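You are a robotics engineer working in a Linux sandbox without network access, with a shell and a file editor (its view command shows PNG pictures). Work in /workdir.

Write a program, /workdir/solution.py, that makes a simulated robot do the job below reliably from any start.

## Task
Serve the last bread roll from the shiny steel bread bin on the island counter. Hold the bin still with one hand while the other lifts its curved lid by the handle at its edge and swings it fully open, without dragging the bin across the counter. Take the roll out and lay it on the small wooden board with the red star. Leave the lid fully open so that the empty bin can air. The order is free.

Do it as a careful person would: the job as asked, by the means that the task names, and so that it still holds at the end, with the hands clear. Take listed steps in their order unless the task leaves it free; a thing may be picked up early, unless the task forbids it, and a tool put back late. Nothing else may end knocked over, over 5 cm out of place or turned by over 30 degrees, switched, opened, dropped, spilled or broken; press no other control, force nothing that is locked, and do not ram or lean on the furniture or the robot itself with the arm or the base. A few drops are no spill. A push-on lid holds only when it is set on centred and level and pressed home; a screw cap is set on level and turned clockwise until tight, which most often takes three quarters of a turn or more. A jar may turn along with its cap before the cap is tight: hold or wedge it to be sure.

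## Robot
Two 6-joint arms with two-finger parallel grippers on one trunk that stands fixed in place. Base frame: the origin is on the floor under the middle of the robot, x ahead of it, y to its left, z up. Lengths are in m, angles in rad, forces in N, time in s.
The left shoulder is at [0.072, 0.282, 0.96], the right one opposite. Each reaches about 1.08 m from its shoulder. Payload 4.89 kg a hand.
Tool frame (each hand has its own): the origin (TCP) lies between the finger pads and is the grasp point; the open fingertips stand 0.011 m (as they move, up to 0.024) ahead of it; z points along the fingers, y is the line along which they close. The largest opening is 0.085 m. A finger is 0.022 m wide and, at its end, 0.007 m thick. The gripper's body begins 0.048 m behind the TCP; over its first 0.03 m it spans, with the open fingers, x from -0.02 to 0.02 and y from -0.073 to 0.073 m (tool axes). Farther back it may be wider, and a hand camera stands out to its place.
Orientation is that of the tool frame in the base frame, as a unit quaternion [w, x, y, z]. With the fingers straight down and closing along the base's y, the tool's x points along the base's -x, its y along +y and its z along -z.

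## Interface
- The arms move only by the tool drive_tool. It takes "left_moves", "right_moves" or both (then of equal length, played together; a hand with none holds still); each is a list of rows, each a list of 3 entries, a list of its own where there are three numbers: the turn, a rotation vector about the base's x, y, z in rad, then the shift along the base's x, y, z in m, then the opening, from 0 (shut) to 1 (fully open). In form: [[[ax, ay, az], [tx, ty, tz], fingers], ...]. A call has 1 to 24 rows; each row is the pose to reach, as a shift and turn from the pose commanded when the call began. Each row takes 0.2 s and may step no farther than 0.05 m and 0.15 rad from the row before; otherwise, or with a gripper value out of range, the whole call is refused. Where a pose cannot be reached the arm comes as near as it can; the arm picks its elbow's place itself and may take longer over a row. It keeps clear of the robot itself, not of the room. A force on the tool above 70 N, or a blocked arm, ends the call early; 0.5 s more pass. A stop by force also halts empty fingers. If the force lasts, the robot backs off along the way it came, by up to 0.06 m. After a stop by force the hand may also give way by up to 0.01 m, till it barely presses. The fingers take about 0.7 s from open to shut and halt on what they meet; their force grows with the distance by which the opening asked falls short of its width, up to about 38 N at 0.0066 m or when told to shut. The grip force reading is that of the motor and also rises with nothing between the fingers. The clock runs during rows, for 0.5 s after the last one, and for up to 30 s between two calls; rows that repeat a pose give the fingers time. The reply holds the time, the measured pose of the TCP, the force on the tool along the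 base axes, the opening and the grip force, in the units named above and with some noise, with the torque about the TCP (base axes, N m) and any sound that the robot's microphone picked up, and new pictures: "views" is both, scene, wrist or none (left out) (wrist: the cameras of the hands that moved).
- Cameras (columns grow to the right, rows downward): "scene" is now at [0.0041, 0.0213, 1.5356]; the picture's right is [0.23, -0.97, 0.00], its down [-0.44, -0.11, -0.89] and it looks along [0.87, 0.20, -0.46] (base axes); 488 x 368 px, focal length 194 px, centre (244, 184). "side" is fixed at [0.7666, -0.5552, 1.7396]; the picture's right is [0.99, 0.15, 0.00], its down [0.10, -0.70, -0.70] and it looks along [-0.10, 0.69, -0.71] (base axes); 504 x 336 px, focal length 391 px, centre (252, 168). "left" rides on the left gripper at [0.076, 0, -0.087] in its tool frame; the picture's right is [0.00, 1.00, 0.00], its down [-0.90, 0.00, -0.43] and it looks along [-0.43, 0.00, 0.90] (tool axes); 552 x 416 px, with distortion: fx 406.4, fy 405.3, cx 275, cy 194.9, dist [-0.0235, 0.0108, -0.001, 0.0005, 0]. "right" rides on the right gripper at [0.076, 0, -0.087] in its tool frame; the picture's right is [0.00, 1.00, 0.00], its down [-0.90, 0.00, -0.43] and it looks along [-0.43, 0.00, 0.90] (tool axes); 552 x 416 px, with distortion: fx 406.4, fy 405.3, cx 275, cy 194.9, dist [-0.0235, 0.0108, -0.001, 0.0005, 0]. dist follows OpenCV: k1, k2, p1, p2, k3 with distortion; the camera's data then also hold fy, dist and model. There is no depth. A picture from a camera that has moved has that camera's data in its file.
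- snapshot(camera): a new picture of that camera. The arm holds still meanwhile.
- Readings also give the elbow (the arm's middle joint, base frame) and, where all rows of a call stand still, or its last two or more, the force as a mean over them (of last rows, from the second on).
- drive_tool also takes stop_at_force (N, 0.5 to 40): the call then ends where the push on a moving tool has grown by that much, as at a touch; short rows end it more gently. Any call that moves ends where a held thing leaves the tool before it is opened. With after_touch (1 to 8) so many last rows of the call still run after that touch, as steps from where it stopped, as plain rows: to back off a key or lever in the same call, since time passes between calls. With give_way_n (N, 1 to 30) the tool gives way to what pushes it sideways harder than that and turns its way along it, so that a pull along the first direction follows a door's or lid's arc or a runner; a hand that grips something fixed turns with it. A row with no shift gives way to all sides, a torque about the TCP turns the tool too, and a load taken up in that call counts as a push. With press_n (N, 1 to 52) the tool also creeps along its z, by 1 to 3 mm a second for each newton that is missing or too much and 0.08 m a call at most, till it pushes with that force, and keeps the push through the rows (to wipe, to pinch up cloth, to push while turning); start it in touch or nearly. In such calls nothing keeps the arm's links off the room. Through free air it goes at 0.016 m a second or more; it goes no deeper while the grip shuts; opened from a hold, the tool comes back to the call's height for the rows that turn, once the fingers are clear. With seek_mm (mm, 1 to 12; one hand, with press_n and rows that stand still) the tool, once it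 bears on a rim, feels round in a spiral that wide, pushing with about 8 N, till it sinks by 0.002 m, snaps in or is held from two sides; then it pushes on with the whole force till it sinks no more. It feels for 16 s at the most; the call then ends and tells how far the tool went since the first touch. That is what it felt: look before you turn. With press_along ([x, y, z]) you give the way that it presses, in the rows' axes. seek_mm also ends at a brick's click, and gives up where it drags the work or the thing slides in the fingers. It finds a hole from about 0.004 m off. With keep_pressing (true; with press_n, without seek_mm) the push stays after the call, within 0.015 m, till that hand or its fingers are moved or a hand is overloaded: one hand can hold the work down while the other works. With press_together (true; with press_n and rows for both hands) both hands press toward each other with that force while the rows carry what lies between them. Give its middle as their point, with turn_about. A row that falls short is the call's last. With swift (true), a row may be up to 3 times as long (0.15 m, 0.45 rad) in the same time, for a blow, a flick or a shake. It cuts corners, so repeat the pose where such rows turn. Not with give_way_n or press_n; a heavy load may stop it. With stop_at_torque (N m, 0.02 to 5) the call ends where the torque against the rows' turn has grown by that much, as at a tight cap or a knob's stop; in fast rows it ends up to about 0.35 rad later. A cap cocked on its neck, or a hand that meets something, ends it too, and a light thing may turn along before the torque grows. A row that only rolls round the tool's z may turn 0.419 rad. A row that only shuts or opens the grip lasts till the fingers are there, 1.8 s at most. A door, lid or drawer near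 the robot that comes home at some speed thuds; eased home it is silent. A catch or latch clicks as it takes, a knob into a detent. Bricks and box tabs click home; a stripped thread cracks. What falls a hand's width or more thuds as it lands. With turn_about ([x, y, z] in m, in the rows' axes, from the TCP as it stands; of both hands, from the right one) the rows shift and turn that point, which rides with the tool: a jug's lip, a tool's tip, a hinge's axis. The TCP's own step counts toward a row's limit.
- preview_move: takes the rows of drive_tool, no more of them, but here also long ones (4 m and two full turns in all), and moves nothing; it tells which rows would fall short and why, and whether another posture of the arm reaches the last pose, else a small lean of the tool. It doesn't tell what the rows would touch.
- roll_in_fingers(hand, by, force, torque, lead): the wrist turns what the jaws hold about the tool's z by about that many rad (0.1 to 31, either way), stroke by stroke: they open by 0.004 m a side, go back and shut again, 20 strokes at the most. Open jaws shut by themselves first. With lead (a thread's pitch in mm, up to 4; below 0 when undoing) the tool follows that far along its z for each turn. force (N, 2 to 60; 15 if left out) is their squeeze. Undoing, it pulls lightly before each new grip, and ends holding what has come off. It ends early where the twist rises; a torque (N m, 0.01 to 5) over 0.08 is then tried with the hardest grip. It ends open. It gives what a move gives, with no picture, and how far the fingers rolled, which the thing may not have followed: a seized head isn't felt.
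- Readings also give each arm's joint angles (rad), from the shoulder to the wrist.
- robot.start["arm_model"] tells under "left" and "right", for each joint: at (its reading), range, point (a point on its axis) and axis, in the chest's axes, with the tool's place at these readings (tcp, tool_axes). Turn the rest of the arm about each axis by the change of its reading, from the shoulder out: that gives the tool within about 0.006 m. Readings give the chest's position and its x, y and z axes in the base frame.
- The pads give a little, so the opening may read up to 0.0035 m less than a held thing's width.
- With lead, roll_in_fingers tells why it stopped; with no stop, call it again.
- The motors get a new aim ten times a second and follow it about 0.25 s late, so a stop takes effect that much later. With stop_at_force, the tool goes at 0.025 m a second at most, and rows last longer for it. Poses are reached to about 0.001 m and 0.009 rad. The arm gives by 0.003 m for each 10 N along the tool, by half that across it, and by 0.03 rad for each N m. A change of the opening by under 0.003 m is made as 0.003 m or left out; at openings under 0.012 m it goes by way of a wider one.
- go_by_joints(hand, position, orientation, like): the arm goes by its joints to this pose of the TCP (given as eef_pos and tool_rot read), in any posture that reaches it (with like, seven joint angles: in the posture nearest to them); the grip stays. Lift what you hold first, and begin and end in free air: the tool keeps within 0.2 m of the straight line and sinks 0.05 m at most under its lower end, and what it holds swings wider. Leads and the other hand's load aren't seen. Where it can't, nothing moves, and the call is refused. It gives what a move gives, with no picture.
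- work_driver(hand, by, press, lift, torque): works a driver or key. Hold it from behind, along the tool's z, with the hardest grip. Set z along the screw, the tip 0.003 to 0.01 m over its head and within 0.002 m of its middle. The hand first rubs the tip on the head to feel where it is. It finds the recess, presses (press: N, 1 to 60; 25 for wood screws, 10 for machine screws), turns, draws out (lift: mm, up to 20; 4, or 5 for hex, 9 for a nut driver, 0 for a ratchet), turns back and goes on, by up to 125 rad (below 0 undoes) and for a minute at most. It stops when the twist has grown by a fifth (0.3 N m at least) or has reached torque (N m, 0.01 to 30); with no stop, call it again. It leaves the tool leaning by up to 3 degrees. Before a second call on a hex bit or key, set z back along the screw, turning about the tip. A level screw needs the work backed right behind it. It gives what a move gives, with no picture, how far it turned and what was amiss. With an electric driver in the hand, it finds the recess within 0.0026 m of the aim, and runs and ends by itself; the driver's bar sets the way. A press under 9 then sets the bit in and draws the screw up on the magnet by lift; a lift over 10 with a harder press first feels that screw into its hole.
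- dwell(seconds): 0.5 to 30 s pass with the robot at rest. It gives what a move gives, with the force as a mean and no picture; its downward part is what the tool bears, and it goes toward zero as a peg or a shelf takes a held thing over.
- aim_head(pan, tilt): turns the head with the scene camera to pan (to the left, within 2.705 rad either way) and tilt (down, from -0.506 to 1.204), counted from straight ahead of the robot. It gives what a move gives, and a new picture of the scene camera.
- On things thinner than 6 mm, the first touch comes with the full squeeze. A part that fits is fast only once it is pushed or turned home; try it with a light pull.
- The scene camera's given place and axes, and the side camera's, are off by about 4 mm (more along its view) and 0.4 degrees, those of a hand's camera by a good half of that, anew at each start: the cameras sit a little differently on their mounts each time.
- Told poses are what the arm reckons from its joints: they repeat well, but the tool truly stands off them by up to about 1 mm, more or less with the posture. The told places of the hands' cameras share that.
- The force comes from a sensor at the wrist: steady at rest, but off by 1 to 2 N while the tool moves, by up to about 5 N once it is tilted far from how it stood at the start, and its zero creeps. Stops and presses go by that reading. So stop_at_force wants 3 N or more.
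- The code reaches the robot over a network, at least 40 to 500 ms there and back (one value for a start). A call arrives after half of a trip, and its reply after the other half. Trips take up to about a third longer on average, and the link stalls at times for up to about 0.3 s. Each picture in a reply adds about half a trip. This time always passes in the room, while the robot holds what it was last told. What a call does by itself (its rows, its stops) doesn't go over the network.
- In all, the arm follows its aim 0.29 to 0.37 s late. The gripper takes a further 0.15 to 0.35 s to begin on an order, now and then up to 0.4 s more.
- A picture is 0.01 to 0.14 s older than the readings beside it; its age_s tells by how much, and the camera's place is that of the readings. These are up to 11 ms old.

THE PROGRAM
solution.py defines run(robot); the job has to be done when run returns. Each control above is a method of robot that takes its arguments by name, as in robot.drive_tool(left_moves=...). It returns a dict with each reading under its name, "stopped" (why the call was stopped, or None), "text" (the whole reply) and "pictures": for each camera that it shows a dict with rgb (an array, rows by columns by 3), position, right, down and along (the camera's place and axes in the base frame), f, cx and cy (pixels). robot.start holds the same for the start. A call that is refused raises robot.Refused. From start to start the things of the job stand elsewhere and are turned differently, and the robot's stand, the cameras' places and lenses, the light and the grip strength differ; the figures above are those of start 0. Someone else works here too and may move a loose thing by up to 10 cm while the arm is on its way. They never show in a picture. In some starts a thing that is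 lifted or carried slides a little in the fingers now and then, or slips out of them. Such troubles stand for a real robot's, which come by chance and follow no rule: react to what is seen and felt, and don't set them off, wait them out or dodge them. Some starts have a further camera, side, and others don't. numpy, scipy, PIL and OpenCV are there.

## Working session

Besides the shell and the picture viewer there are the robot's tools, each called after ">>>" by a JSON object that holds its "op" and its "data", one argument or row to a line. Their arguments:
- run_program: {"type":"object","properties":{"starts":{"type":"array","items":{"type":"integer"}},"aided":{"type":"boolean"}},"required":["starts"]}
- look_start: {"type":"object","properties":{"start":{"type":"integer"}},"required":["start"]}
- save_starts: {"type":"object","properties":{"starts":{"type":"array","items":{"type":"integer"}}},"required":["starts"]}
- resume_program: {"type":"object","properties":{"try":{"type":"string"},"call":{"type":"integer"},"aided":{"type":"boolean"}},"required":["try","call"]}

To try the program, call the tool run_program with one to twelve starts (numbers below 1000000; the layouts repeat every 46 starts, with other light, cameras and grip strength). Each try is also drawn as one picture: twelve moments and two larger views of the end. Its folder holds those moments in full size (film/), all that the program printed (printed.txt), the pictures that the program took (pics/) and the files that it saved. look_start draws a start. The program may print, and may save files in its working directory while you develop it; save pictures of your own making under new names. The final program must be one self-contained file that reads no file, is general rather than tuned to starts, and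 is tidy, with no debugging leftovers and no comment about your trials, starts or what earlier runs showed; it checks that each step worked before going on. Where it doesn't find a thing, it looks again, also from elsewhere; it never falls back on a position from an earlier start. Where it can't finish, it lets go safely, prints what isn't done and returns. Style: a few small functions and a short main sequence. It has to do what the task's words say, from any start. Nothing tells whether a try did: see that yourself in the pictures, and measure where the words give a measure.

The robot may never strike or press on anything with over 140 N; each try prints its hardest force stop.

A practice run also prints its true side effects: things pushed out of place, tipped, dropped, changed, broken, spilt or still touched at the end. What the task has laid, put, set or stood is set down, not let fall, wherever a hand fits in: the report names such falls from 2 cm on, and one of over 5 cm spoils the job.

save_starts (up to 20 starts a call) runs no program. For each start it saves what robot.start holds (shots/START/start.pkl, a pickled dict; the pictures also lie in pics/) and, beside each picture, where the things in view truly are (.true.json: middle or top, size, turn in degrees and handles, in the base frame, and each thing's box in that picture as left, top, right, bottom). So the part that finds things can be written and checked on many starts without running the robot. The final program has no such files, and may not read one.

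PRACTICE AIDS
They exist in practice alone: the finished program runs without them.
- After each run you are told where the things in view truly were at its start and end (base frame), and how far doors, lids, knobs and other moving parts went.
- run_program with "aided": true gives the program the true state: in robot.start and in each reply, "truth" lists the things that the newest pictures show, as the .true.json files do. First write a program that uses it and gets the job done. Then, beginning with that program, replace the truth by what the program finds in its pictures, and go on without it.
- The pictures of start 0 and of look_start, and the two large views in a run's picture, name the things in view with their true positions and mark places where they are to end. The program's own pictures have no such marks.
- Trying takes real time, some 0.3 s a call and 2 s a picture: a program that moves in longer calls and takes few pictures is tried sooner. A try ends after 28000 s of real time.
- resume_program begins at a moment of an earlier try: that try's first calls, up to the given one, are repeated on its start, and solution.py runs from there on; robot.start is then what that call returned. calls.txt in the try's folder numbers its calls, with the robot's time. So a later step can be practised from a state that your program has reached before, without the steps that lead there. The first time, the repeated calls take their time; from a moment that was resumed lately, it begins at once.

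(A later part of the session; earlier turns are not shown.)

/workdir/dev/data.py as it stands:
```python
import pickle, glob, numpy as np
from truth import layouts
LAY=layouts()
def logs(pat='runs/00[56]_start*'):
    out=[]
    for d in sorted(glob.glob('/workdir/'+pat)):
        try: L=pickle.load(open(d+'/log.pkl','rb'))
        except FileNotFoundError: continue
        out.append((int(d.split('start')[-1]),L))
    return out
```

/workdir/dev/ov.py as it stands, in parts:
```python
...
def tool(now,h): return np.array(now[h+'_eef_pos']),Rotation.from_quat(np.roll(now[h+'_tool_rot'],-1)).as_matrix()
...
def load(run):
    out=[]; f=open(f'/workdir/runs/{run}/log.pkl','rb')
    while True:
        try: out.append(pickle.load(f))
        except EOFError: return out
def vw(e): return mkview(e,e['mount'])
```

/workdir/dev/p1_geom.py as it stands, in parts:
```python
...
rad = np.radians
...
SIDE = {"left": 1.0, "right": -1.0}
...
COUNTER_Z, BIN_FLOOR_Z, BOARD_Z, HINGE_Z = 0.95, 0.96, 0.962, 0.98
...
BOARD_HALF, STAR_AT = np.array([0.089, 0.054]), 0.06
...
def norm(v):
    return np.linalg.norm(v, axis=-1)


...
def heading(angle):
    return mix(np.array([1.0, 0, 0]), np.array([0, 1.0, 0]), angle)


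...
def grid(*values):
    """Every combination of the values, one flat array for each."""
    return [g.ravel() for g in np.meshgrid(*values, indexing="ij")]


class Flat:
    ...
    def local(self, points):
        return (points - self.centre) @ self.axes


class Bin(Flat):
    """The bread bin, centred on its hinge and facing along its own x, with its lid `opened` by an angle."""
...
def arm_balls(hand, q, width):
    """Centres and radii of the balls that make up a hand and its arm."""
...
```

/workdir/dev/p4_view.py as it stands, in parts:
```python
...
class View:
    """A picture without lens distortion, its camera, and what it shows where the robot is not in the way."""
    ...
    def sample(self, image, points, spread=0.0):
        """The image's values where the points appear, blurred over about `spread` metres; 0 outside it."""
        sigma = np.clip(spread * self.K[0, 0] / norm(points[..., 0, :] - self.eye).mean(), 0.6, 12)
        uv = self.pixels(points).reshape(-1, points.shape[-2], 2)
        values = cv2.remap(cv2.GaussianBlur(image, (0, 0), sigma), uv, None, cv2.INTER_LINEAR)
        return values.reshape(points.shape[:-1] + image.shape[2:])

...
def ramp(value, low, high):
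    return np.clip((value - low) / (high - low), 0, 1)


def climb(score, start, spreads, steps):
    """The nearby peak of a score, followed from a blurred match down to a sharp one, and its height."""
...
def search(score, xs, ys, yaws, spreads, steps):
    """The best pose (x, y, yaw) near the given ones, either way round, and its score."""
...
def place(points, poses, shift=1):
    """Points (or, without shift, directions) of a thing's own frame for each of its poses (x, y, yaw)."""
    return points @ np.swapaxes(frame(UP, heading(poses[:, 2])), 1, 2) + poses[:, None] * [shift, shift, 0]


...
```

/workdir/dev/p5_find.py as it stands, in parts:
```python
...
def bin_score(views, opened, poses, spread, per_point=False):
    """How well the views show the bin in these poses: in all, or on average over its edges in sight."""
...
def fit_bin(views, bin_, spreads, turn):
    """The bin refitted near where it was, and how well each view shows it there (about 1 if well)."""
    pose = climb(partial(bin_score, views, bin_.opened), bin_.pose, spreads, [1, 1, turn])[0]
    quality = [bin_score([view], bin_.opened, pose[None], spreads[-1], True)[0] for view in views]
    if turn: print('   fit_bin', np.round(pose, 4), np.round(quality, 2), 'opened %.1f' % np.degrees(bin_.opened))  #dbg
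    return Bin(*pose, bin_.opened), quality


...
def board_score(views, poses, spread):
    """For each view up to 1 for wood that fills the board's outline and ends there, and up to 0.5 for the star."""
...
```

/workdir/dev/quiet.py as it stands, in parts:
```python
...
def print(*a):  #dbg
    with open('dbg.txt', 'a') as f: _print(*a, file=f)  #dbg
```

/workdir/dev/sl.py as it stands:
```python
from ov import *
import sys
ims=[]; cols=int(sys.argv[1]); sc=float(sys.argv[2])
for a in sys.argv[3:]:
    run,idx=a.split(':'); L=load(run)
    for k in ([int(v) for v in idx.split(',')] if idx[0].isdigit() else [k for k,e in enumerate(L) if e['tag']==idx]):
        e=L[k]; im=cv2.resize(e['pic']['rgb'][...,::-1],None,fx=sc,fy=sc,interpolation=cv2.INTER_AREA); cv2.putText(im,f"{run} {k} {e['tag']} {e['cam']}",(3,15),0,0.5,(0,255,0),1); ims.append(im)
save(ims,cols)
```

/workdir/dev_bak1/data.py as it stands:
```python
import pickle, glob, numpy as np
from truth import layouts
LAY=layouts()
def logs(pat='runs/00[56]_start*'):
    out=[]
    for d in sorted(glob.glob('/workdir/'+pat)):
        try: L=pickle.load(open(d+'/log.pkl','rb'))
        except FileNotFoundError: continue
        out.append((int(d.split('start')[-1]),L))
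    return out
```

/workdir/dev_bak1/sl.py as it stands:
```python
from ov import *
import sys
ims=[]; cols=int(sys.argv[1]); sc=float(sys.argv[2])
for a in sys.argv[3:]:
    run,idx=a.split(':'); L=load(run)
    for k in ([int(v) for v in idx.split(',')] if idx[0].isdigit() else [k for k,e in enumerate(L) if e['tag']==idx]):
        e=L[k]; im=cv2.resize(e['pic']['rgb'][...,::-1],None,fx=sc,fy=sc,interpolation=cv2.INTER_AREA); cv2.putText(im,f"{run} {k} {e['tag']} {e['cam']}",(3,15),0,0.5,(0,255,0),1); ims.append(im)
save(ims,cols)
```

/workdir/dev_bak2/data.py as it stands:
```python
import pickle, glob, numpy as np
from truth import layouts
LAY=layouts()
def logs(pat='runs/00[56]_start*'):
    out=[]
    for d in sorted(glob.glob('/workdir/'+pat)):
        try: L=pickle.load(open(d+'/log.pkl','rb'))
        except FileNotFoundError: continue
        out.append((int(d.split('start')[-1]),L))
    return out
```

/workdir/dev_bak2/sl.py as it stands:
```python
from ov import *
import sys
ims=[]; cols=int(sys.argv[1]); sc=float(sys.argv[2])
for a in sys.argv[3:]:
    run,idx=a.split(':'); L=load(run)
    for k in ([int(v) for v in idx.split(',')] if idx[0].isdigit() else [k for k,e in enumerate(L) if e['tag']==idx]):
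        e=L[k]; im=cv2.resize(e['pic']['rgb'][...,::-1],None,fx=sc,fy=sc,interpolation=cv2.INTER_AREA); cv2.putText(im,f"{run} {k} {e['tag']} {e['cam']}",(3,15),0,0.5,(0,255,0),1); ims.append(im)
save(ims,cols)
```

View /workdir/dev/v.png

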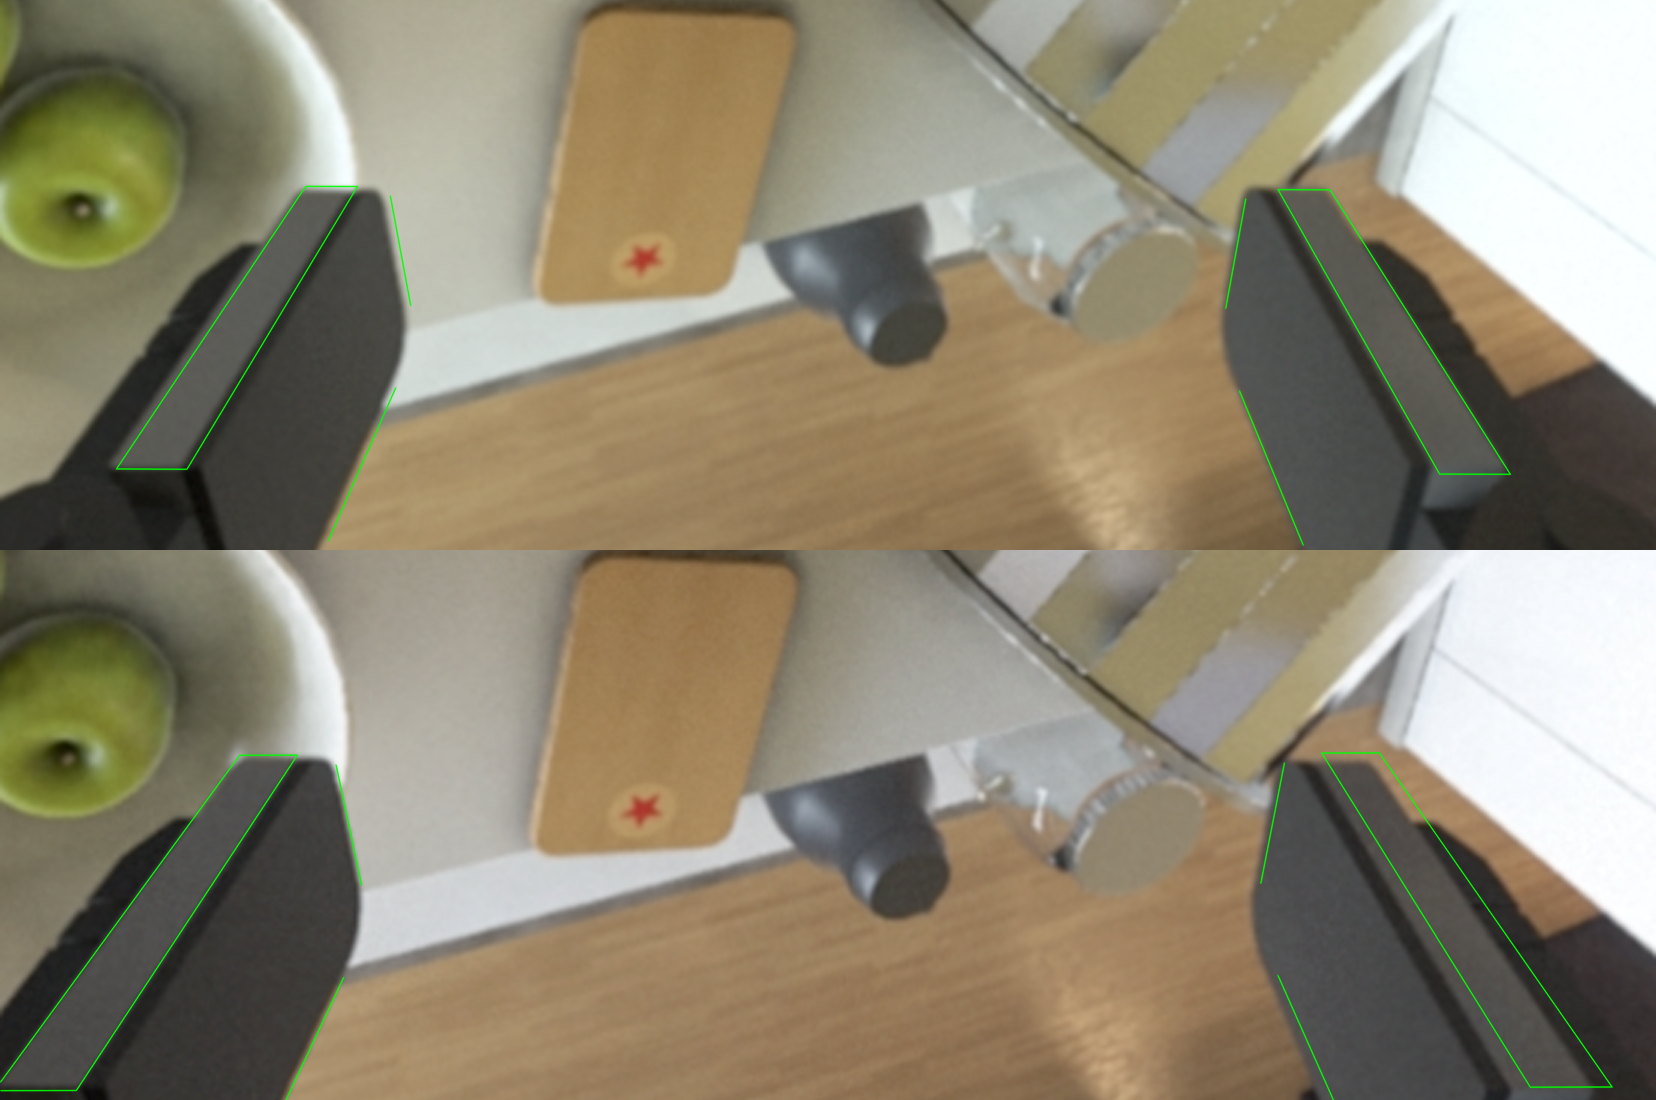

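```bash
cd /workdir/dev; cat > v17.py <<'E'
import glob,os,sys,p5_find,pickle
from ov import *
p5_find.print=lambda *a:None
part=int(sys.argv[1]); rows={}
for d in sorted(glob.glob('/workdir/runs/01[03678]_*'))[part::2]:
    run=os.path.basename(d)
    if 'FIRE bin' in open(d+'/dbg.txt').read(): continue
    T=Bin(*LAY[int(run.split('start')[1])%46]['bin']); L=load(run)
    sv=[vw(e) for e in L[:2]]; cl=[vw(e) for e in L if e['tag']=='try_opening'][:2]
    b=fit_bin(sv,Bin(*(T.pose+[.002,.002,0])),(0.003,0.002),6)[0]
    c,q=fit_bin(cl,b,(0.002,0.001),0)
    j,qj=fit_bin(cl+sv,b,(0.002,0.0015),0)
    k,qk=fit_bin(cl+sv,b,(0.002,),3)
    e=np.r_[tuple(T.local(x.centre)[:2]*1000 for x in (b,c,j,k))]
    # quality with a wrong belief
    rng=np.random.default_rng(1); wrong=[]
    for dist in (0.01,0.02,0.035,0.05):
        for _ in range(3):
            w=j.pose+dist*heading(rng.uniform(0,6.28))
            wrong.append([dist]+[bin_score([v],0.0,w[None],0.002,True)[0] for v in cl])
    rows[run]=(e,q,qj,qk,wrong)
    print(run,e.round(1),np.round(q,2),np.round(qk,2),flush=True)
pickle.dump(rows,open(f'/tmp/v17_{part}.pkl','wb'))
E
(OMP_NUM_THREADS=1 timeout 560 python3 v17.py 0 > /tmp/a0.txt 2>&1 & OMP_NUM_THREADS=1 timeout 560 python3 v17.py 1 > /tmp/a1.txt 2>&1; wait); python3 - <<'E'
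import pickle,numpy as np
np.set_printoptions(linewidth=200,suppress=True)
R={**pickle.load(open('/tmp/v17_0.pkl','rb')),**pickle.load(open('/tmp/v17_1.pkl','rb'))}
E=np.array([r[0] for r in R.values()]); print(len(E),'survey close joint joint2 (front, axis)')
print(E.mean(0).round(1)); print(E.std(0).round(1)); print(np.abs(E).max(0).round(1))
for i,n in ((1,'close'),(2,'joint'),(3,'joint2')):
    Q=np.array([r[i] for r in R.values()]); print(n,'min',Q.min(0).round(2),'5%',np.percentile(Q,5,axis=0).round(2),'med',np.median(Q,0).round(2),'sum min',np.sort(Q[:,:2].sum(1))[:4].round(2))
W=np.vstack([r[4] for r in R.values()])
for d in np.unique(W[:,0]):
    w=W[W[:,0]==d][:,1:]; print(d,'pct 50/90/99 holder',np.percentile(w[:,0],[50,90,99]).round(2),'opener',np.percentile(w[:,1],[50,90,99]).round(2),'sum',np.percentile(w.sum(1),[50,90,99,100]).round(2))
for k,r in R.items():
    if np.abs(r[0]).max()>3.5: print(k,r[0].round(1))
E
```

```text
56 survey close joint joint2 (front, axis)
[0.7 0.5 0.1 0.3 0.5 0.2 0.4 0.3]
[1.3 1.3 1.1 1.2 1.  1.  1.1 1. ]
[3.  3.9 3.  4.4 2.8 2.1 2.8 2. ]
close min [0.43 0.33] 5% [0.98 0.42] med [1.18 0.69] sum min [1.18 1.34 1.45 1.46]
joint min [0.32 0.42 0.63 0.63] 5% [0.5  0.51 0.8  0.85] med [0.91 0.6  1.02 1.04] sum min [1.02 1.04 1.04 1.11]
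joint2 min [0.31 0.43 0.63 0.67] 5% [0.55 0.46 0.74 0.8 ] med [0.84 0.53 0.9  0.96] sum min [0.9  0.96 1.09 1.12]
0.01 pct 50/90/99 holder [0.18 0.32 0.48] opener [0.4  0.51 0.6 ] sum [0.59 0.75 0.95 1.02]
0.02 pct 50/90/99 holder [0.12 0.21 0.3 ] opener [0.33 0.42 0.49] sum [0.44 0.56 0.73 0.77]
0.035 pct 50/90/99 holder [0.07 0.19 0.35] opener [0.25 0.37 0.44] sum [0.31 0.46 0.62 0.63]
0.05 pct 50/90/99 holder [0.08 0.16 0.32] opener [0.2  0.3  0.43] sum [0.26 0.43 0.64 0.8 ]
018_start442 [ 1.7 -2.   1.5  4.4  1.6 -1.9  1.3 -1.5]
018_start187 [1.4 3.9 1.4 1.6 1.7 2.1 1.7 2. ]
```

```bash
cd /workdir/dev; cat > v18.py <<'E'
import glob,os,sys,p5_find,pickle
from ov import *
p5_find.print=lambda *a:None
part=int(sys.argv[1]); rows={}
def mk(e):
    now=e['now']; balls=[arm_balls(h,np.delete(now[h+'_joint angles'],2),e['width'][h]) for h in SIDE]
    balls+=[(tool(now,h)[0][None],np.array([0.04])) for h in SIDE if 0.04<e['width'][h]<0.075]
    return View(e['pic'],tool(now,e['cam'])[1]@e['mount'][e['cam']] if e['cam'] in SIDE else 0,balls)
for d in sorted(glob.glob('/workdir/runs/01[03678]_*'))[part::2]:
    run=os.path.basename(d); L=load(run)
    es=[e for e in L if e['tag']=='lay_roll' and e['cam']!='side'][-3:]
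    if not es: continue
    T=LAY[int(run.split('start')[1])%46]['board']; T=np.array(T)
    out=[]
    for views in ([vw(e) for e in es],[mk(e) for e in es]):
        pose, height = search(partial(board_score, views), np.arange(0.55, 1.1, 0.02), np.arange(-0.5, 0.6, 0.02), rad(np.arange(0, 180, 15)), (0.01, 0.006, 0.003), [1, 1, 12])
        u,v=grid(np.linspace(-1,1,7),np.linspace(-1,1,5)); ins=place(np.c_[np.c_[u,v]*(BOARD_HALF-0.007),np.full(35,BOARD_Z)],T[None,:3])
        vis=[float(V.sample(V.free,ins,0.003).mean()) for V in views]
        out+=[norm(pose[:2]-T[:2])*1000,height,sum(vis)]
    rows[run]=out; print(run,np.round(out,2),np.round(vis,2),flush=True)
E
grep -n "board" data.py | head -5; (OMP_NUM_THREADS=1 timeout 560 python3 v18.py 0 > /tmp/a0.txt 2>&1 & OMP_NUM_THREADS=1 timeout 560 python3 v18.py 1 > /tmp/a1.txt 2>&1; wait); cat /tmp/a0.txt /tmp/a1.txt | sort | cut -c1-120
```

```text
010_start0 [4.   1.84 1.62 4.   1.74 1.24] [0.52 0.46 0.26]
010_start2 [2.   1.67 1.51 2.   1.52 1.18] [0.51 0.39 0.27]
010_start25 [5.1  2.77 2.88 6.08 2.54 2.43] [0.81 0.62 0.99]
010_start29 [2.   1.34 2.76 4.   1.06 2.36] [0.83 0.55 0.98]
010_start3 [2.   1.85 2.65 1.   1.76 2.31] [0.88 0.66 0.77]
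010_start4 [1.   1.45 1.27 1.   1.14 0.82] [0.49 0.33 0.  ]
010_start5 [3.16 1.6  2.47 3.16 1.71 2.2 ] [0.56 0.8  0.84]
010_start6 [8.25 0.65 1.02 9.22 0.7  0.72] [0.54 0.07 0.12]
010_start7 [3.16 1.59 1.91 3.16 1.57 1.45] [0.58 0.45 0.43]
010_start8 [4.12 1.62 2.42 4.12 1.56 1.97] [0.58 0.65 0.73]
010_start9 [1.41 0.97 1.05 1.41 0.86 0.74] [0.52 0.12 0.1 ]
013_start10 [6.   2.56 2.4  6.   2.47 2.17] [0.46 0.91 0.81]
013_start11 [0.   1.68 1.99 1.   1.52 1.6 ] [0.7  0.15 0.75]
013_start12 [1.41 1.6  1.56 2.24 1.63 1.3 ] [0.55 0.1  0.64]
013_start13 [5.66 1.47 1.33 5.66 0.98 0.76] [0.63 0.12 0.01]
013_start14 [1.41 1.76 1.55 1.41 1.73 1.2 ] [0.5  0.26 0.44]
013_start16 [6.08 1.21 1.71 7.21 1.13 1.28] [0.51 0.   0.77]
013_start18 [3.61 1.16 0.95 2.   0.62 0.45] [0.25 0.18 0.03]
013_start19 [3.   1.79 1.72 4.   1.77 1.53] [0.8  0.18 0.54]
013_start20 [ 5.    0.69  1.12 37.11  0.5   0.88] [0.6  0.09 0.18]
013_start21 [2.24 2.45 2.47 1.   2.44 2.01] [0.67 0.61 0.73]
013_start3 [1.41 2.   2.66 2.   2.04 2.24] [0.77 0.66 0.81]
016_start115 [4.47 1.95 2.58 4.47 1.8  2.26] [0.9  0.59 0.77]
016_start15 [6.32 1.21 1.68 8.25 1.21 1.29] [0.45 0.35 0.49]
016_start162 [3.61 2.02 2.03 3.16 1.92 1.69] [0.77 0.24 0.68]
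016_start210 [ 5.39  1.32  1.84 18.97  1.28  1.54] [0.64 0.22 0.68]
016_start257 [1.41 2.03 1.81 2.24 2.05 1.59] [0.71 0.38 0.5 ]
016_start304 [5.0000e+00 4.4000e-01 1.0100e+00 3.8903e+02 1.2000e-01 4.9000e-01] [0.34 0.15 0.  ]
016_start352 [2.83 2.66 2.7  2.83 2.59 2.42] [0.91 0.71 0.8 ]
016_start399 [2.24 0.98 1.32 4.12 0.91 0.98] [0.47 0.   0.51]
016_start446 [3.16 1.77 2.52 5.1  1.75 1.97] [0.52 0.69 0.76]
016_start493 [23.09  0.96  1.83 23.09  0.91  1.4 ] [0.49 0.06 0.85]
016_start525 [3.61 1.12 1.3  4.47 1.08 1.19] [0.87 0.19 0.13]
016_start68 [3.61 2.47 2.34 4.24 2.3  1.76] [0.63 0.48 0.65]
017_start138029 [6.08 1.98 2.65 7.28 1.6  2.26] [0.7  0.57 0.98]
017_start162 [3.61 1.95 1.99 4.47 1.89 1.67] [0.77 0.23 0.67]
017_start23025 [4.47 1.81 2.66 8.06 1.66 2.23] [0.67 0.59 0.97]
017_start304 [1.0300e+01 3.1000e-01 8.1000e-01 4.4622e+02 5.0000e-02 3.3000e-01] [0.19 0.15 0.  ]
017_start352 [1.41 2.63 2.69 2.24 2.65 2.34] [0.86 0.67 0.81]
017_start399 [2.83 1.   1.37 3.16 0.94 1.02] [0.47 0.   0.56]
017_start460006 [4.47 0.95 1.52 4.47 0.94 1.17] [0.46 0.   0.71]
017_start4601 [2.83 2.3  2.75 4.47 2.19 2.18] [0.68 0.66 0.84]
017_start46013 [4.47 1.51 1.37 5.66 1.04 0.79] [0.67 0.12 0.  ]
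017_start920014 [10.05  1.53  1.48 28.44  1.43  1.03] [0.46 0.27 0.3 ]
017_start92010 [3.16 1.51 1.2  4.12 0.9  0.7 ] [0.57 0.13 0.  ]
017_start9217 [6.08 1.35 2.67 6.32 1.34 2.19] [0.92 0.39 0.88]
018_start140 [3.61 1.11 1.22 4.47 1.01 0.89] [0.51 0.27 0.11]
018_start187 [8.94 2.22 2.6  8.06 1.99 1.99] [0.74 0.44 0.8 ]
018_start235 [  1.41   0.82   1.18 192.75   0.37   0.68] [0.51 0.17 0.  ]
018_start282 [0.   0.89 1.23 3.   0.77 0.98] [0.58 0.07 0.33]
018_start329 [4.47 1.57 1.84 4.47 1.42 1.38] [0.52 0.45 0.42]
018_start376 [30.27  0.59  0.69 55.04  0.27  0.31] [0.17 0.14 0.  ]
018_start46 [4.12 2.17 2.19 4.47 2.14 1.76] [0.6  0.59 0.57]
018_start536 [3.   2.78 2.67 3.   2.73 2.29] [0.8  0.69 0.81]
018_start582 [2.24 2.91 2.65 2.24 2.86 2.33] [0.86 0.66 0.81]
018_start93 [23.41  0.67  1.29  8.06  0.64  0.97] [0.33 0.05 0.59]
```

```bash
cd /workdir/dev; cat > v19.py <<'E'
import glob,os,sys,p5_find,pickle,re
from ov import *
p5_find.print=lambda *a:None
part=int(sys.argv[1])
for d in sorted(glob.glob('/workdir/runs/01[03678]_*'))[part::2]:
    run=os.path.basename(d); L=load(run); txt=open(d+'/dbg.txt').read()
    es=[e for e in L if e['tag']=='lay_roll' and e['cam']!='side'][:3]
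    if not es: continue
    num=lambda s:np.array([float(x) for x in re.findall(r'-?\d+\.?\d*(?:e-?\d+)?',s)])
    pre=txt.split('LAY')[0]; T=num(re.findall(r'   board \[(.*?)\]',pre)[-1])
    off=re.findall(r'board belief off by \[(.*?)\]',pre)
    if off: T=T+num(off[0])
    views=[vw(e) for e in es]
    pose, height = search(partial(board_score, views), np.arange(0.55, 1.1, 0.02), np.arange(-0.5, 0.6, 0.02), rad(np.arange(0, 180, 15)), (0.01, 0.006, 0.003), [1, 1, 12])
    k=board_score(views,T[None],0.003)[0]
    print('%.2f'%(height-k),run,'best %.2f known %.2f dist %.0f'%(height,k,1000*norm(pose[:2]-T[:2])),'INJ' if off else '',flush=True)
E
(OMP_NUM_THREADS=1 timeout 560 python3 v19.py 0 > /tmp/a0.txt 2>&1 & OMP_NUM_THREADS=1 timeout 560 python3 v19.py 1 > /tmp/a1.txt 2>&1; wait); cat /tmp/a0.txt /tmp/a1.txt | sort -n | tail -16
```

```text
0.12 016_start162 best 2.02 known 1.90 dist 4 
0.12 017_start162 best 1.95 known 1.83 dist 4 
0.12 017_start9217 best 1.05 known 0.93 dist 6 
0.13 010_start5 best 1.60 known 1.47 dist 4 
0.13 018_start235 best 0.82 known 0.69 dist 5 
0.20 016_start493 best 0.96 known 0.76 dist 19 
0.20 018_start329 best 1.57 known 1.37 dist 6 
0.24 016_start399 best 0.98 known 0.74 dist 3 
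0.24 017_start399 best 1.00 known 0.75 dist 4 
0.26 010_start2 best 1.67 known 1.40 dist 4 
0.28 010_start7 best 1.59 known 1.31 dist 1 
0.29 010_start0 best 1.84 known 1.55 dist 1 
0.30 018_start140 best 1.11 known 0.81 dist 3 
0.36 018_start93 best 0.67 known 0.31 dist 68 INJ
1.15 018_start187 best 0.90 known -0.25 dist 89 INJ
2.89 018_start582 best 2.31 known -0.58 dist 91 INJ
```

```bash
cd /workdir/dev; cat > v20.py <<'E'
import glob,os,sys,p5_find,pickle,re
from ov import *
p5_find.print=lambda *a:None
part=int(sys.argv[1]); seen=set()
for d in sorted(glob.glob('/workdir/runs/01[03678]_*'))[part::2]:
    run=os.path.basename(d); L=load(run)
    T=np.array(LAY[int(run.split('start')[1])%46]['board'])
    views=[vw(e) for e in L[:3]]
    sc=partial(board_score, views)
    pose,h=climb(sc,T[:3],(0.006,0.003),[1,1,12]); pose2,h2=climb(sc,T[:3]+[0,0,np.pi],(0.006,0.003),[1,1,12])
    if h2>h: pose,h=pose2,h2
    false=lambda poses,s: sc(poses,s)-9*(norm(poses[:,:2]-T[:2])<0.12)
    fp,fh=search(false, np.arange(0.55, 1.1, 0.02), np.arange(-0.5, 0.6, 0.02), rad(np.arange(0, 180, 15)), (0.01, 0.006, 0.003), [1, 1, 12])
    print('%.2f'%h,run,[round(float(board_score([v],pose[None],0.003)[0]),2) for v in views],'false %.2f'%fh,fp.round(2),flush=True)
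E
(OMP_NUM_THREADS=1 timeout 560 python3 v20.py 0 > /tmp/a0.txt 2>&1 & OMP_NUM_THREADS=1 timeout 560 python3 v20.py 1 > /tmp/a1.txt 2>&1; wait); cat /tmp/a0.txt /tmp/a1.txt | sort -n | head -12; echo; cat /tmp/a0.txt /tmp/a1.txt | awk '{for(i=1;i<=NF;i++) if($i=="false") print $(i+1), $0}' | sort -n | tail -8
```

```text
0.84 017_start304 [0.08, 0.72, 0.04] false 0.20 [ 0.83 -0.07  2.94]
0.85 016_start304 [0.1, 0.71, 0.04] false 0.20 [ 0.84 -0.06  2.84]
1.39 018_start488 [0.09, 0.99, 0.31] false 0.31 [ 0.83 -0.07  2.89]
1.60 010_start29 [0.3, 0.96, 0.34] false 0.23 [0.9  0.31 3.89]
1.78 017_start9217 [0.31, 1.12, 0.35] false 0.77 [ 0.8  -0.23  0.52]
1.85 018_start140 [0.14, 1.25, 0.46] false 0.27 [0.89 0.24 4.19]
1.99 018_start442 [0.38, 1.03, 0.59] false 0.24 [0.82 0.53 1.75]
2.00 010_start8 [0.51, 1.03, 0.47] false 0.86 [ 0.74 -0.03 -0.17]
2.14 013_start16 [0.49, 1.23, 0.42] false 0.93 [ 0.7  -0.11  0.24]
2.20 010_start2 [0.28, 1.24, 0.68] false 0.36 [0.87 0.18 4.63]
2.22 013_start20 [0.4, 1.28, 0.54] false 0.30 [0.8  0.45 4.39]
2.24 016_start210 [0.57, 1.14, 0.53] false 0.19 [0.83 0.54 1.53]

0.87 2.83 018_start46 [1.02, 1.19, 0.62] false 0.87 [ 0.78 -0.1   0.19]
0.89 2.90 016_start68 [0.82, 1.25, 0.82] false 0.89 [ 0.72 -0.16  0.1 ]
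0.89 3.47 017_start46013 [1.28, 1.32, 0.87] false 0.89 [ 0.87 -0.18  2.69]
0.91 2.85 010_start4 [0.75, 1.24, 0.86] false 0.91 [ 0.79 -0.21  2.81]
0.93 2.14 013_start16 [0.49, 1.23, 0.42] false 0.93 [ 0.7  -0.11  0.24]
1.11 2.65 010_start0 [0.78, 1.28, 0.58] false 1.11 [ 0.78 -0.1   0.18]
1.13 2.90 010_start7 [0.83, 1.26, 0.8] false 1.13 [ 0.71 -0.09  5.98]
1.21 3.31 013_start12 [0.98, 1.34, 0.99] false 1.21 [ 0.66 -0.04 -0.08]
```

```bash
cd /workdir/dev; python3 sl.py 3 0.9 017_start304:0,1,2 018_start488:0,1,2; cat > v21.py <<'E'
import glob,os,sys,p5_find,pickle,re
from ov import *
for d in sorted(glob.glob('/workdir/runs/01[78]_*')):
    run=os.path.basename(d); L=load(run)
    T=np.array(LAY[int(run.split('start')[1])%46]['board']); out=run
    u,v=grid(np.linspace(-.6,.6,7),np.linspace(-.7,.7,5)); ins=place(np.c_[np.c_[u,v]*BOARD_HALF,np.full(35,BOARD_Z)],T[None,:3])
    for e in L[:3]:
        V=vw(e); out+=' | w %.2f r %.2f free %.1f  medw %.2f'%(np.median(V.sample(V.warmth,ins)),np.median(V.sample(V.redness,ins)),V.sample(V.free,ins).mean(),np.median(V.warmth))
    print(out)
E
python3 v21.py
```

```text
017_start138029 | w 0.60 r 0.21 free 0.9  medw 0.20 | w 0.71 r 0.25 free 1.0  medw 0.17 | w 0.66 r 0.24 free 1.0  medw 0.13
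017_start162 | w 0.84 r 0.29 free 0.7  medw 0.21 | w 0.83 r 0.30 free 1.0  medw 0.20 | w 0.77 r 0.27 free 1.0  medw 0.14
017_start23025 | w 0.66 r 0.25 free 1.0  medw 0.23 | w 0.84 r 0.30 free 1.0  medw 0.25 | w 0.83 r 0.32 free 1.0  medw 0.25
017_start304 | w 0.48 r 0.20 free 0.9  medw 0.23 | w 0.61 r 0.21 free 1.0  medw 0.15 | w 0.51 r 0.17 free 1.0  medw 0.06
017_start352 | w 0.92 r 0.36 free 1.0  medw 0.35 | w 0.96 r 0.38 free 1.0  medw 0.35 | w 0.88 r 0.34 free 1.0  medw 0.25
017_start399 | w 0.60 r 0.22 free 1.0  medw 0.11 | w 0.72 r 0.26 free 1.0  medw 0.13 | w 0.68 r 0.23 free 1.0  medw 0.09
017_start460006 | w 0.67 r 0.27 free 1.0  medw 0.15 | w 0.74 r 0.28 free 1.0  medw 0.15 | w 0.69 r 0.25 free 1.0  medw 0.10
017_start4601 | w 0.80 r 0.28 free 1.0  medw 0.17 | w 0.87 r 0.33 free 1.0  medw 0.24 | w 0.78 r 0.28 free 1.0  medw 0.17
017_start46013 | w 0.86 r 0.33 free 1.0  medw 0.25 | w 0.85 r 0.32 free 1.0  medw 0.24 | w 0.85 r 0.34 free 1.0  medw 0.23
017_start920014 | w 0.51 r 0.22 free 1.0  medw 0.23 | w 0.75 r 0.29 free 1.0  medw 0.22 | w 0.77 r 0.32 free 1.0  medw 0.25
017_start92010 | w 0.80 r 0.31 free 1.0  medw 0.20 | w 0.79 r 0.30 free 1.0  medw 0.21 | w 0.79 r 0.31 free 1.0  medw 0.21
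017_start9217 | w 0.36 r 0.15 free 1.0  medw 0.18 | w 0.69 r 0.26 free 1.0  medw 0.15 | w 0.64 r 0.25 free 1.0  medw 0.13
018_start140 | w 0.36 r 0.04 free 0.9  medw 0.13 | w 0.85 r 0.32 free 1.0  medw 0.29 | w 0.70 r 0.24 free 1.0  medw 0.16
018_start187 | w 0.71 r 0.25 free 1.0  medw 0.28 | w 0.74 r 0.26 free 1.0  medw 0.18 | w 0.69 r 0.26 free 1.0  medw 0.19
018_start235 | w 0.46 r 0.16 free 1.0  medw 0.18 | w 0.81 r 0.27 free 1.0  medw 0.26 | w 0.73 r 0.27 free 1.0  medw 0.15
018_start282 | w 0.60 r 0.28 free 1.0  medw 0.18 | w 0.80 r 0.32 free 1.0  medw 0.21 | w 0.67 r 0.26 free 1.0  medw 0.10
018_start329 | w 0.69 r 0.26 free 1.0  medw 0.17 | w 0.72 r 0.24 free 1.0  medw 0.11 | w 0.76 r 0.26 free 1.0  medw 0.18
018_start376 | w 0.59 r 0.26 free 1.0  medw 0.17 | w 0.77 r 0.30 free 1.0  medw 0.18 | w 0.75 r 0.29 free 1.0  medw 0.17
018_start442 | w 0.53 r 0.20 free 0.9  medw 0.25 | w 0.69 r 0.22 free 1.0  medw 0.20 | w 0.74 r 0.28 free 1.0  medw 0.26
018_start46 | w 0.72 r 0.28 free 1.0  medw 0.29 | w 0.81 r 0.27 free 1.0  medw 0.25 | w 0.79 r 0.30 free 1.0  medw 0.18
018_start488 | w 0.49 r 0.20 free 0.8  medw 0.20 | w 0.67 r 0.24 free 1.0  medw 0.17 | w 0.60 r 0.22 free 1.0  medw 0.09
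018_start536 | w 0.87 r 0.34 free 1.0  medw 0.28 | w 0.85 r 0.33 free 1.0  medw 0.22 | w 0.78 r 0.31 free 1.0  medw 0.17
018_start582 | w 0.87 r 0.32 free 1.0  medw 0.23 | w 0.85 r 0.32 free 1.0  medw 0.22 | w 0.89 r 0.34 free 1.0  medw 0.27
018_start93 | w 0.68 r 0.25 free 1.0  medw 0.04 | w 0.74 r 0.28 free 1.0  medw 0.11 | w 0.71 r 0.27 free 1.0  medw 0.09
```

View /workdir/dev/v.png

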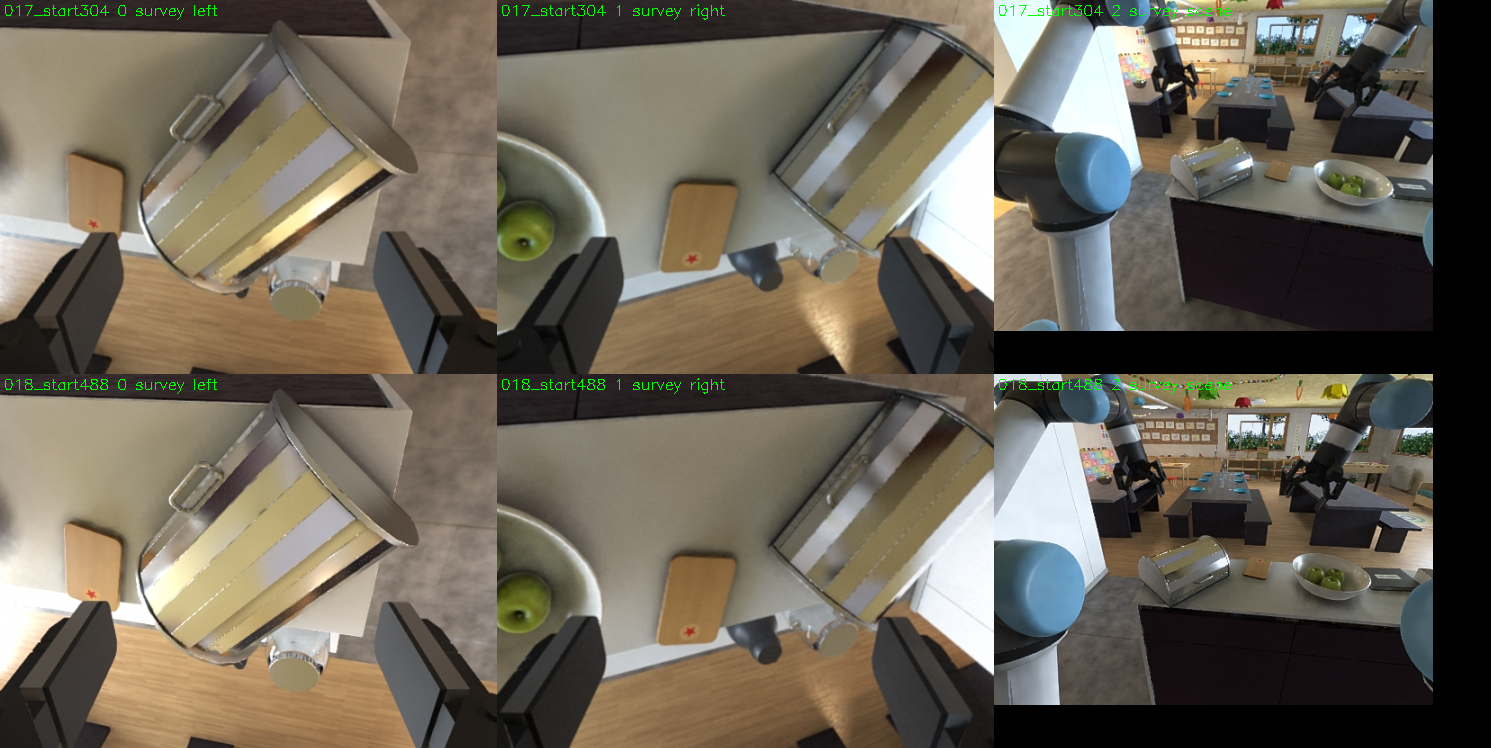

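```bash
cd /workdir/dev; cat > v22.py <<'E'
import glob,os,sys,p5_find,pickle,re
from ov import *
p5_find.print=lambda *a:None
part=int(sys.argv[1]); R={}
def score(kind,views,poses,spread):
    u, v = grid(np.linspace(-1, 1, 7), np.linspace(-1, 1, 5))
    rim = np.maximum(np.abs(u), np.abs(v)) == 1
    at = lambda xy: place(np.c_[xy, np.full(len(xy), BOARD_Z)], poses)
    inside, outside, star = at(np.c_[u, v] * (BOARD_HALF - 0.007)), at((np.c_[u, v] * (BOARD_HALF + 0.01))[rim]), at([[STAR_AT, 0]])
    total = 0
    for view in views:
        w=[ramp(view.warmth,0.5,0.7),ramp(view.warmth,0.42,0.6),ramp(view.warmth-view.mw,0.22,0.4)][kind]
        wood = view.free * w * ramp(view.redness, 0.1, 0.2)
        filled = view.sample(wood, inside, spread).mean(-1) - 1.5 * view.sample(wood, outside, spread).mean(-1)
        red = view.sample(view.free * ramp(view.redness, 0.5, 0.7), star, spread + 0.002)[:, 0]
        total = total + np.maximum(filled, -0.2) + 0.5 * red
    return total
for d in sorted(glob.glob('/workdir/runs/01[3678]_*'))[part::2]:
    run=os.path.basename(d); L=load(run)
    T=np.array(LAY[int(run.split('start')[1])%46]['board']); out=[]
    for es in (L[:3],[e for e in L if e['tag']=='lay_roll' and e['cam']!='side'][-3:]):
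        views=[vw(e) for e in es]
        for V in views: V.mw=np.median(V.warmth)
        for kind in range(3):
            if not views: out+=[np.nan,np.nan]; continue
            pose,h=search(partial(score,kind,views), np.arange(0.55, 1.1, 0.02), np.arange(-0.5, 0.6, 0.02), rad(np.arange(0, 180, 15)), (0.01, 0.006, 0.003), [1, 1, 12])
            out+=[h,1000*norm(pose[:2]-T[:2])]
    R[run]=out; pickle.dump(R,open(f'/tmp/v22_{part}.pkl','wb'))
E
(OMP_NUM_THREADS=1 timeout 570 python3 v22.py 0 > /tmp/a0.txt 2>&1 & OMP_NUM_THREADS=1 timeout 570 python3 v22.py 1 > /tmp/a1.txt 2>&1; wait); cat /tmp/a0.txt; python3 - <<'E'
import pickle,numpy as np
np.set_printoptions(linewidth=200,suppress=True)
R={**pickle.load(open('/tmp/v22_0.pkl','rb')),**pickle.load(open('/tmp/v22_1.pkl','rb'))}
E=np.array(list(R.values())); print(len(E))
for c in range(6):
    h,e=E[:,2*c],E[:,2*c+1]; ok=~np.isnan(h)
    print(['survey','lay'][c//3],c%3,'low heights',np.sort(h[ok])[:5].round(2),'med %.2f'%np.median(h[ok]),'big errors',np.sort(e[ok])[-6:].round(0),'med %.1f'%np.median(e[ok]))
E
```

```text
48
survey 0 low heights [0.84 0.85 1.39 1.78 1.85] med 2.77 big errors [ 6.  6.  6.  7.  7. 12.] med 4.1
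survey 1 low heights [1.6  1.62 1.94 2.05 2.07] med 2.83 big errors [ 6.  6.  6.  6.  7. 12.] med 4.0
survey 2 low heights [1.73 1.73 1.81 2.08 2.14] med 2.85 big errors [ 6.  6.  6.  7.  7. 12.] med 4.1
lay 0 low heights [0.31 0.44 0.59 0.67 0.69] med 1.57 big errors [ 9. 10. 10. 23. 23. 30.] med 3.6
lay 1 low heights [0.48 0.64 0.66 0.75 0.76] med 1.62 big errors [ 8.  9. 10. 23. 31. 31.] med 4.0
lay 2 low heights [0.51 0.67 0.69 0.69 0.76] med 1.59 big errors [ 9. 10. 21. 23. 31. 56.] med 4.2
```

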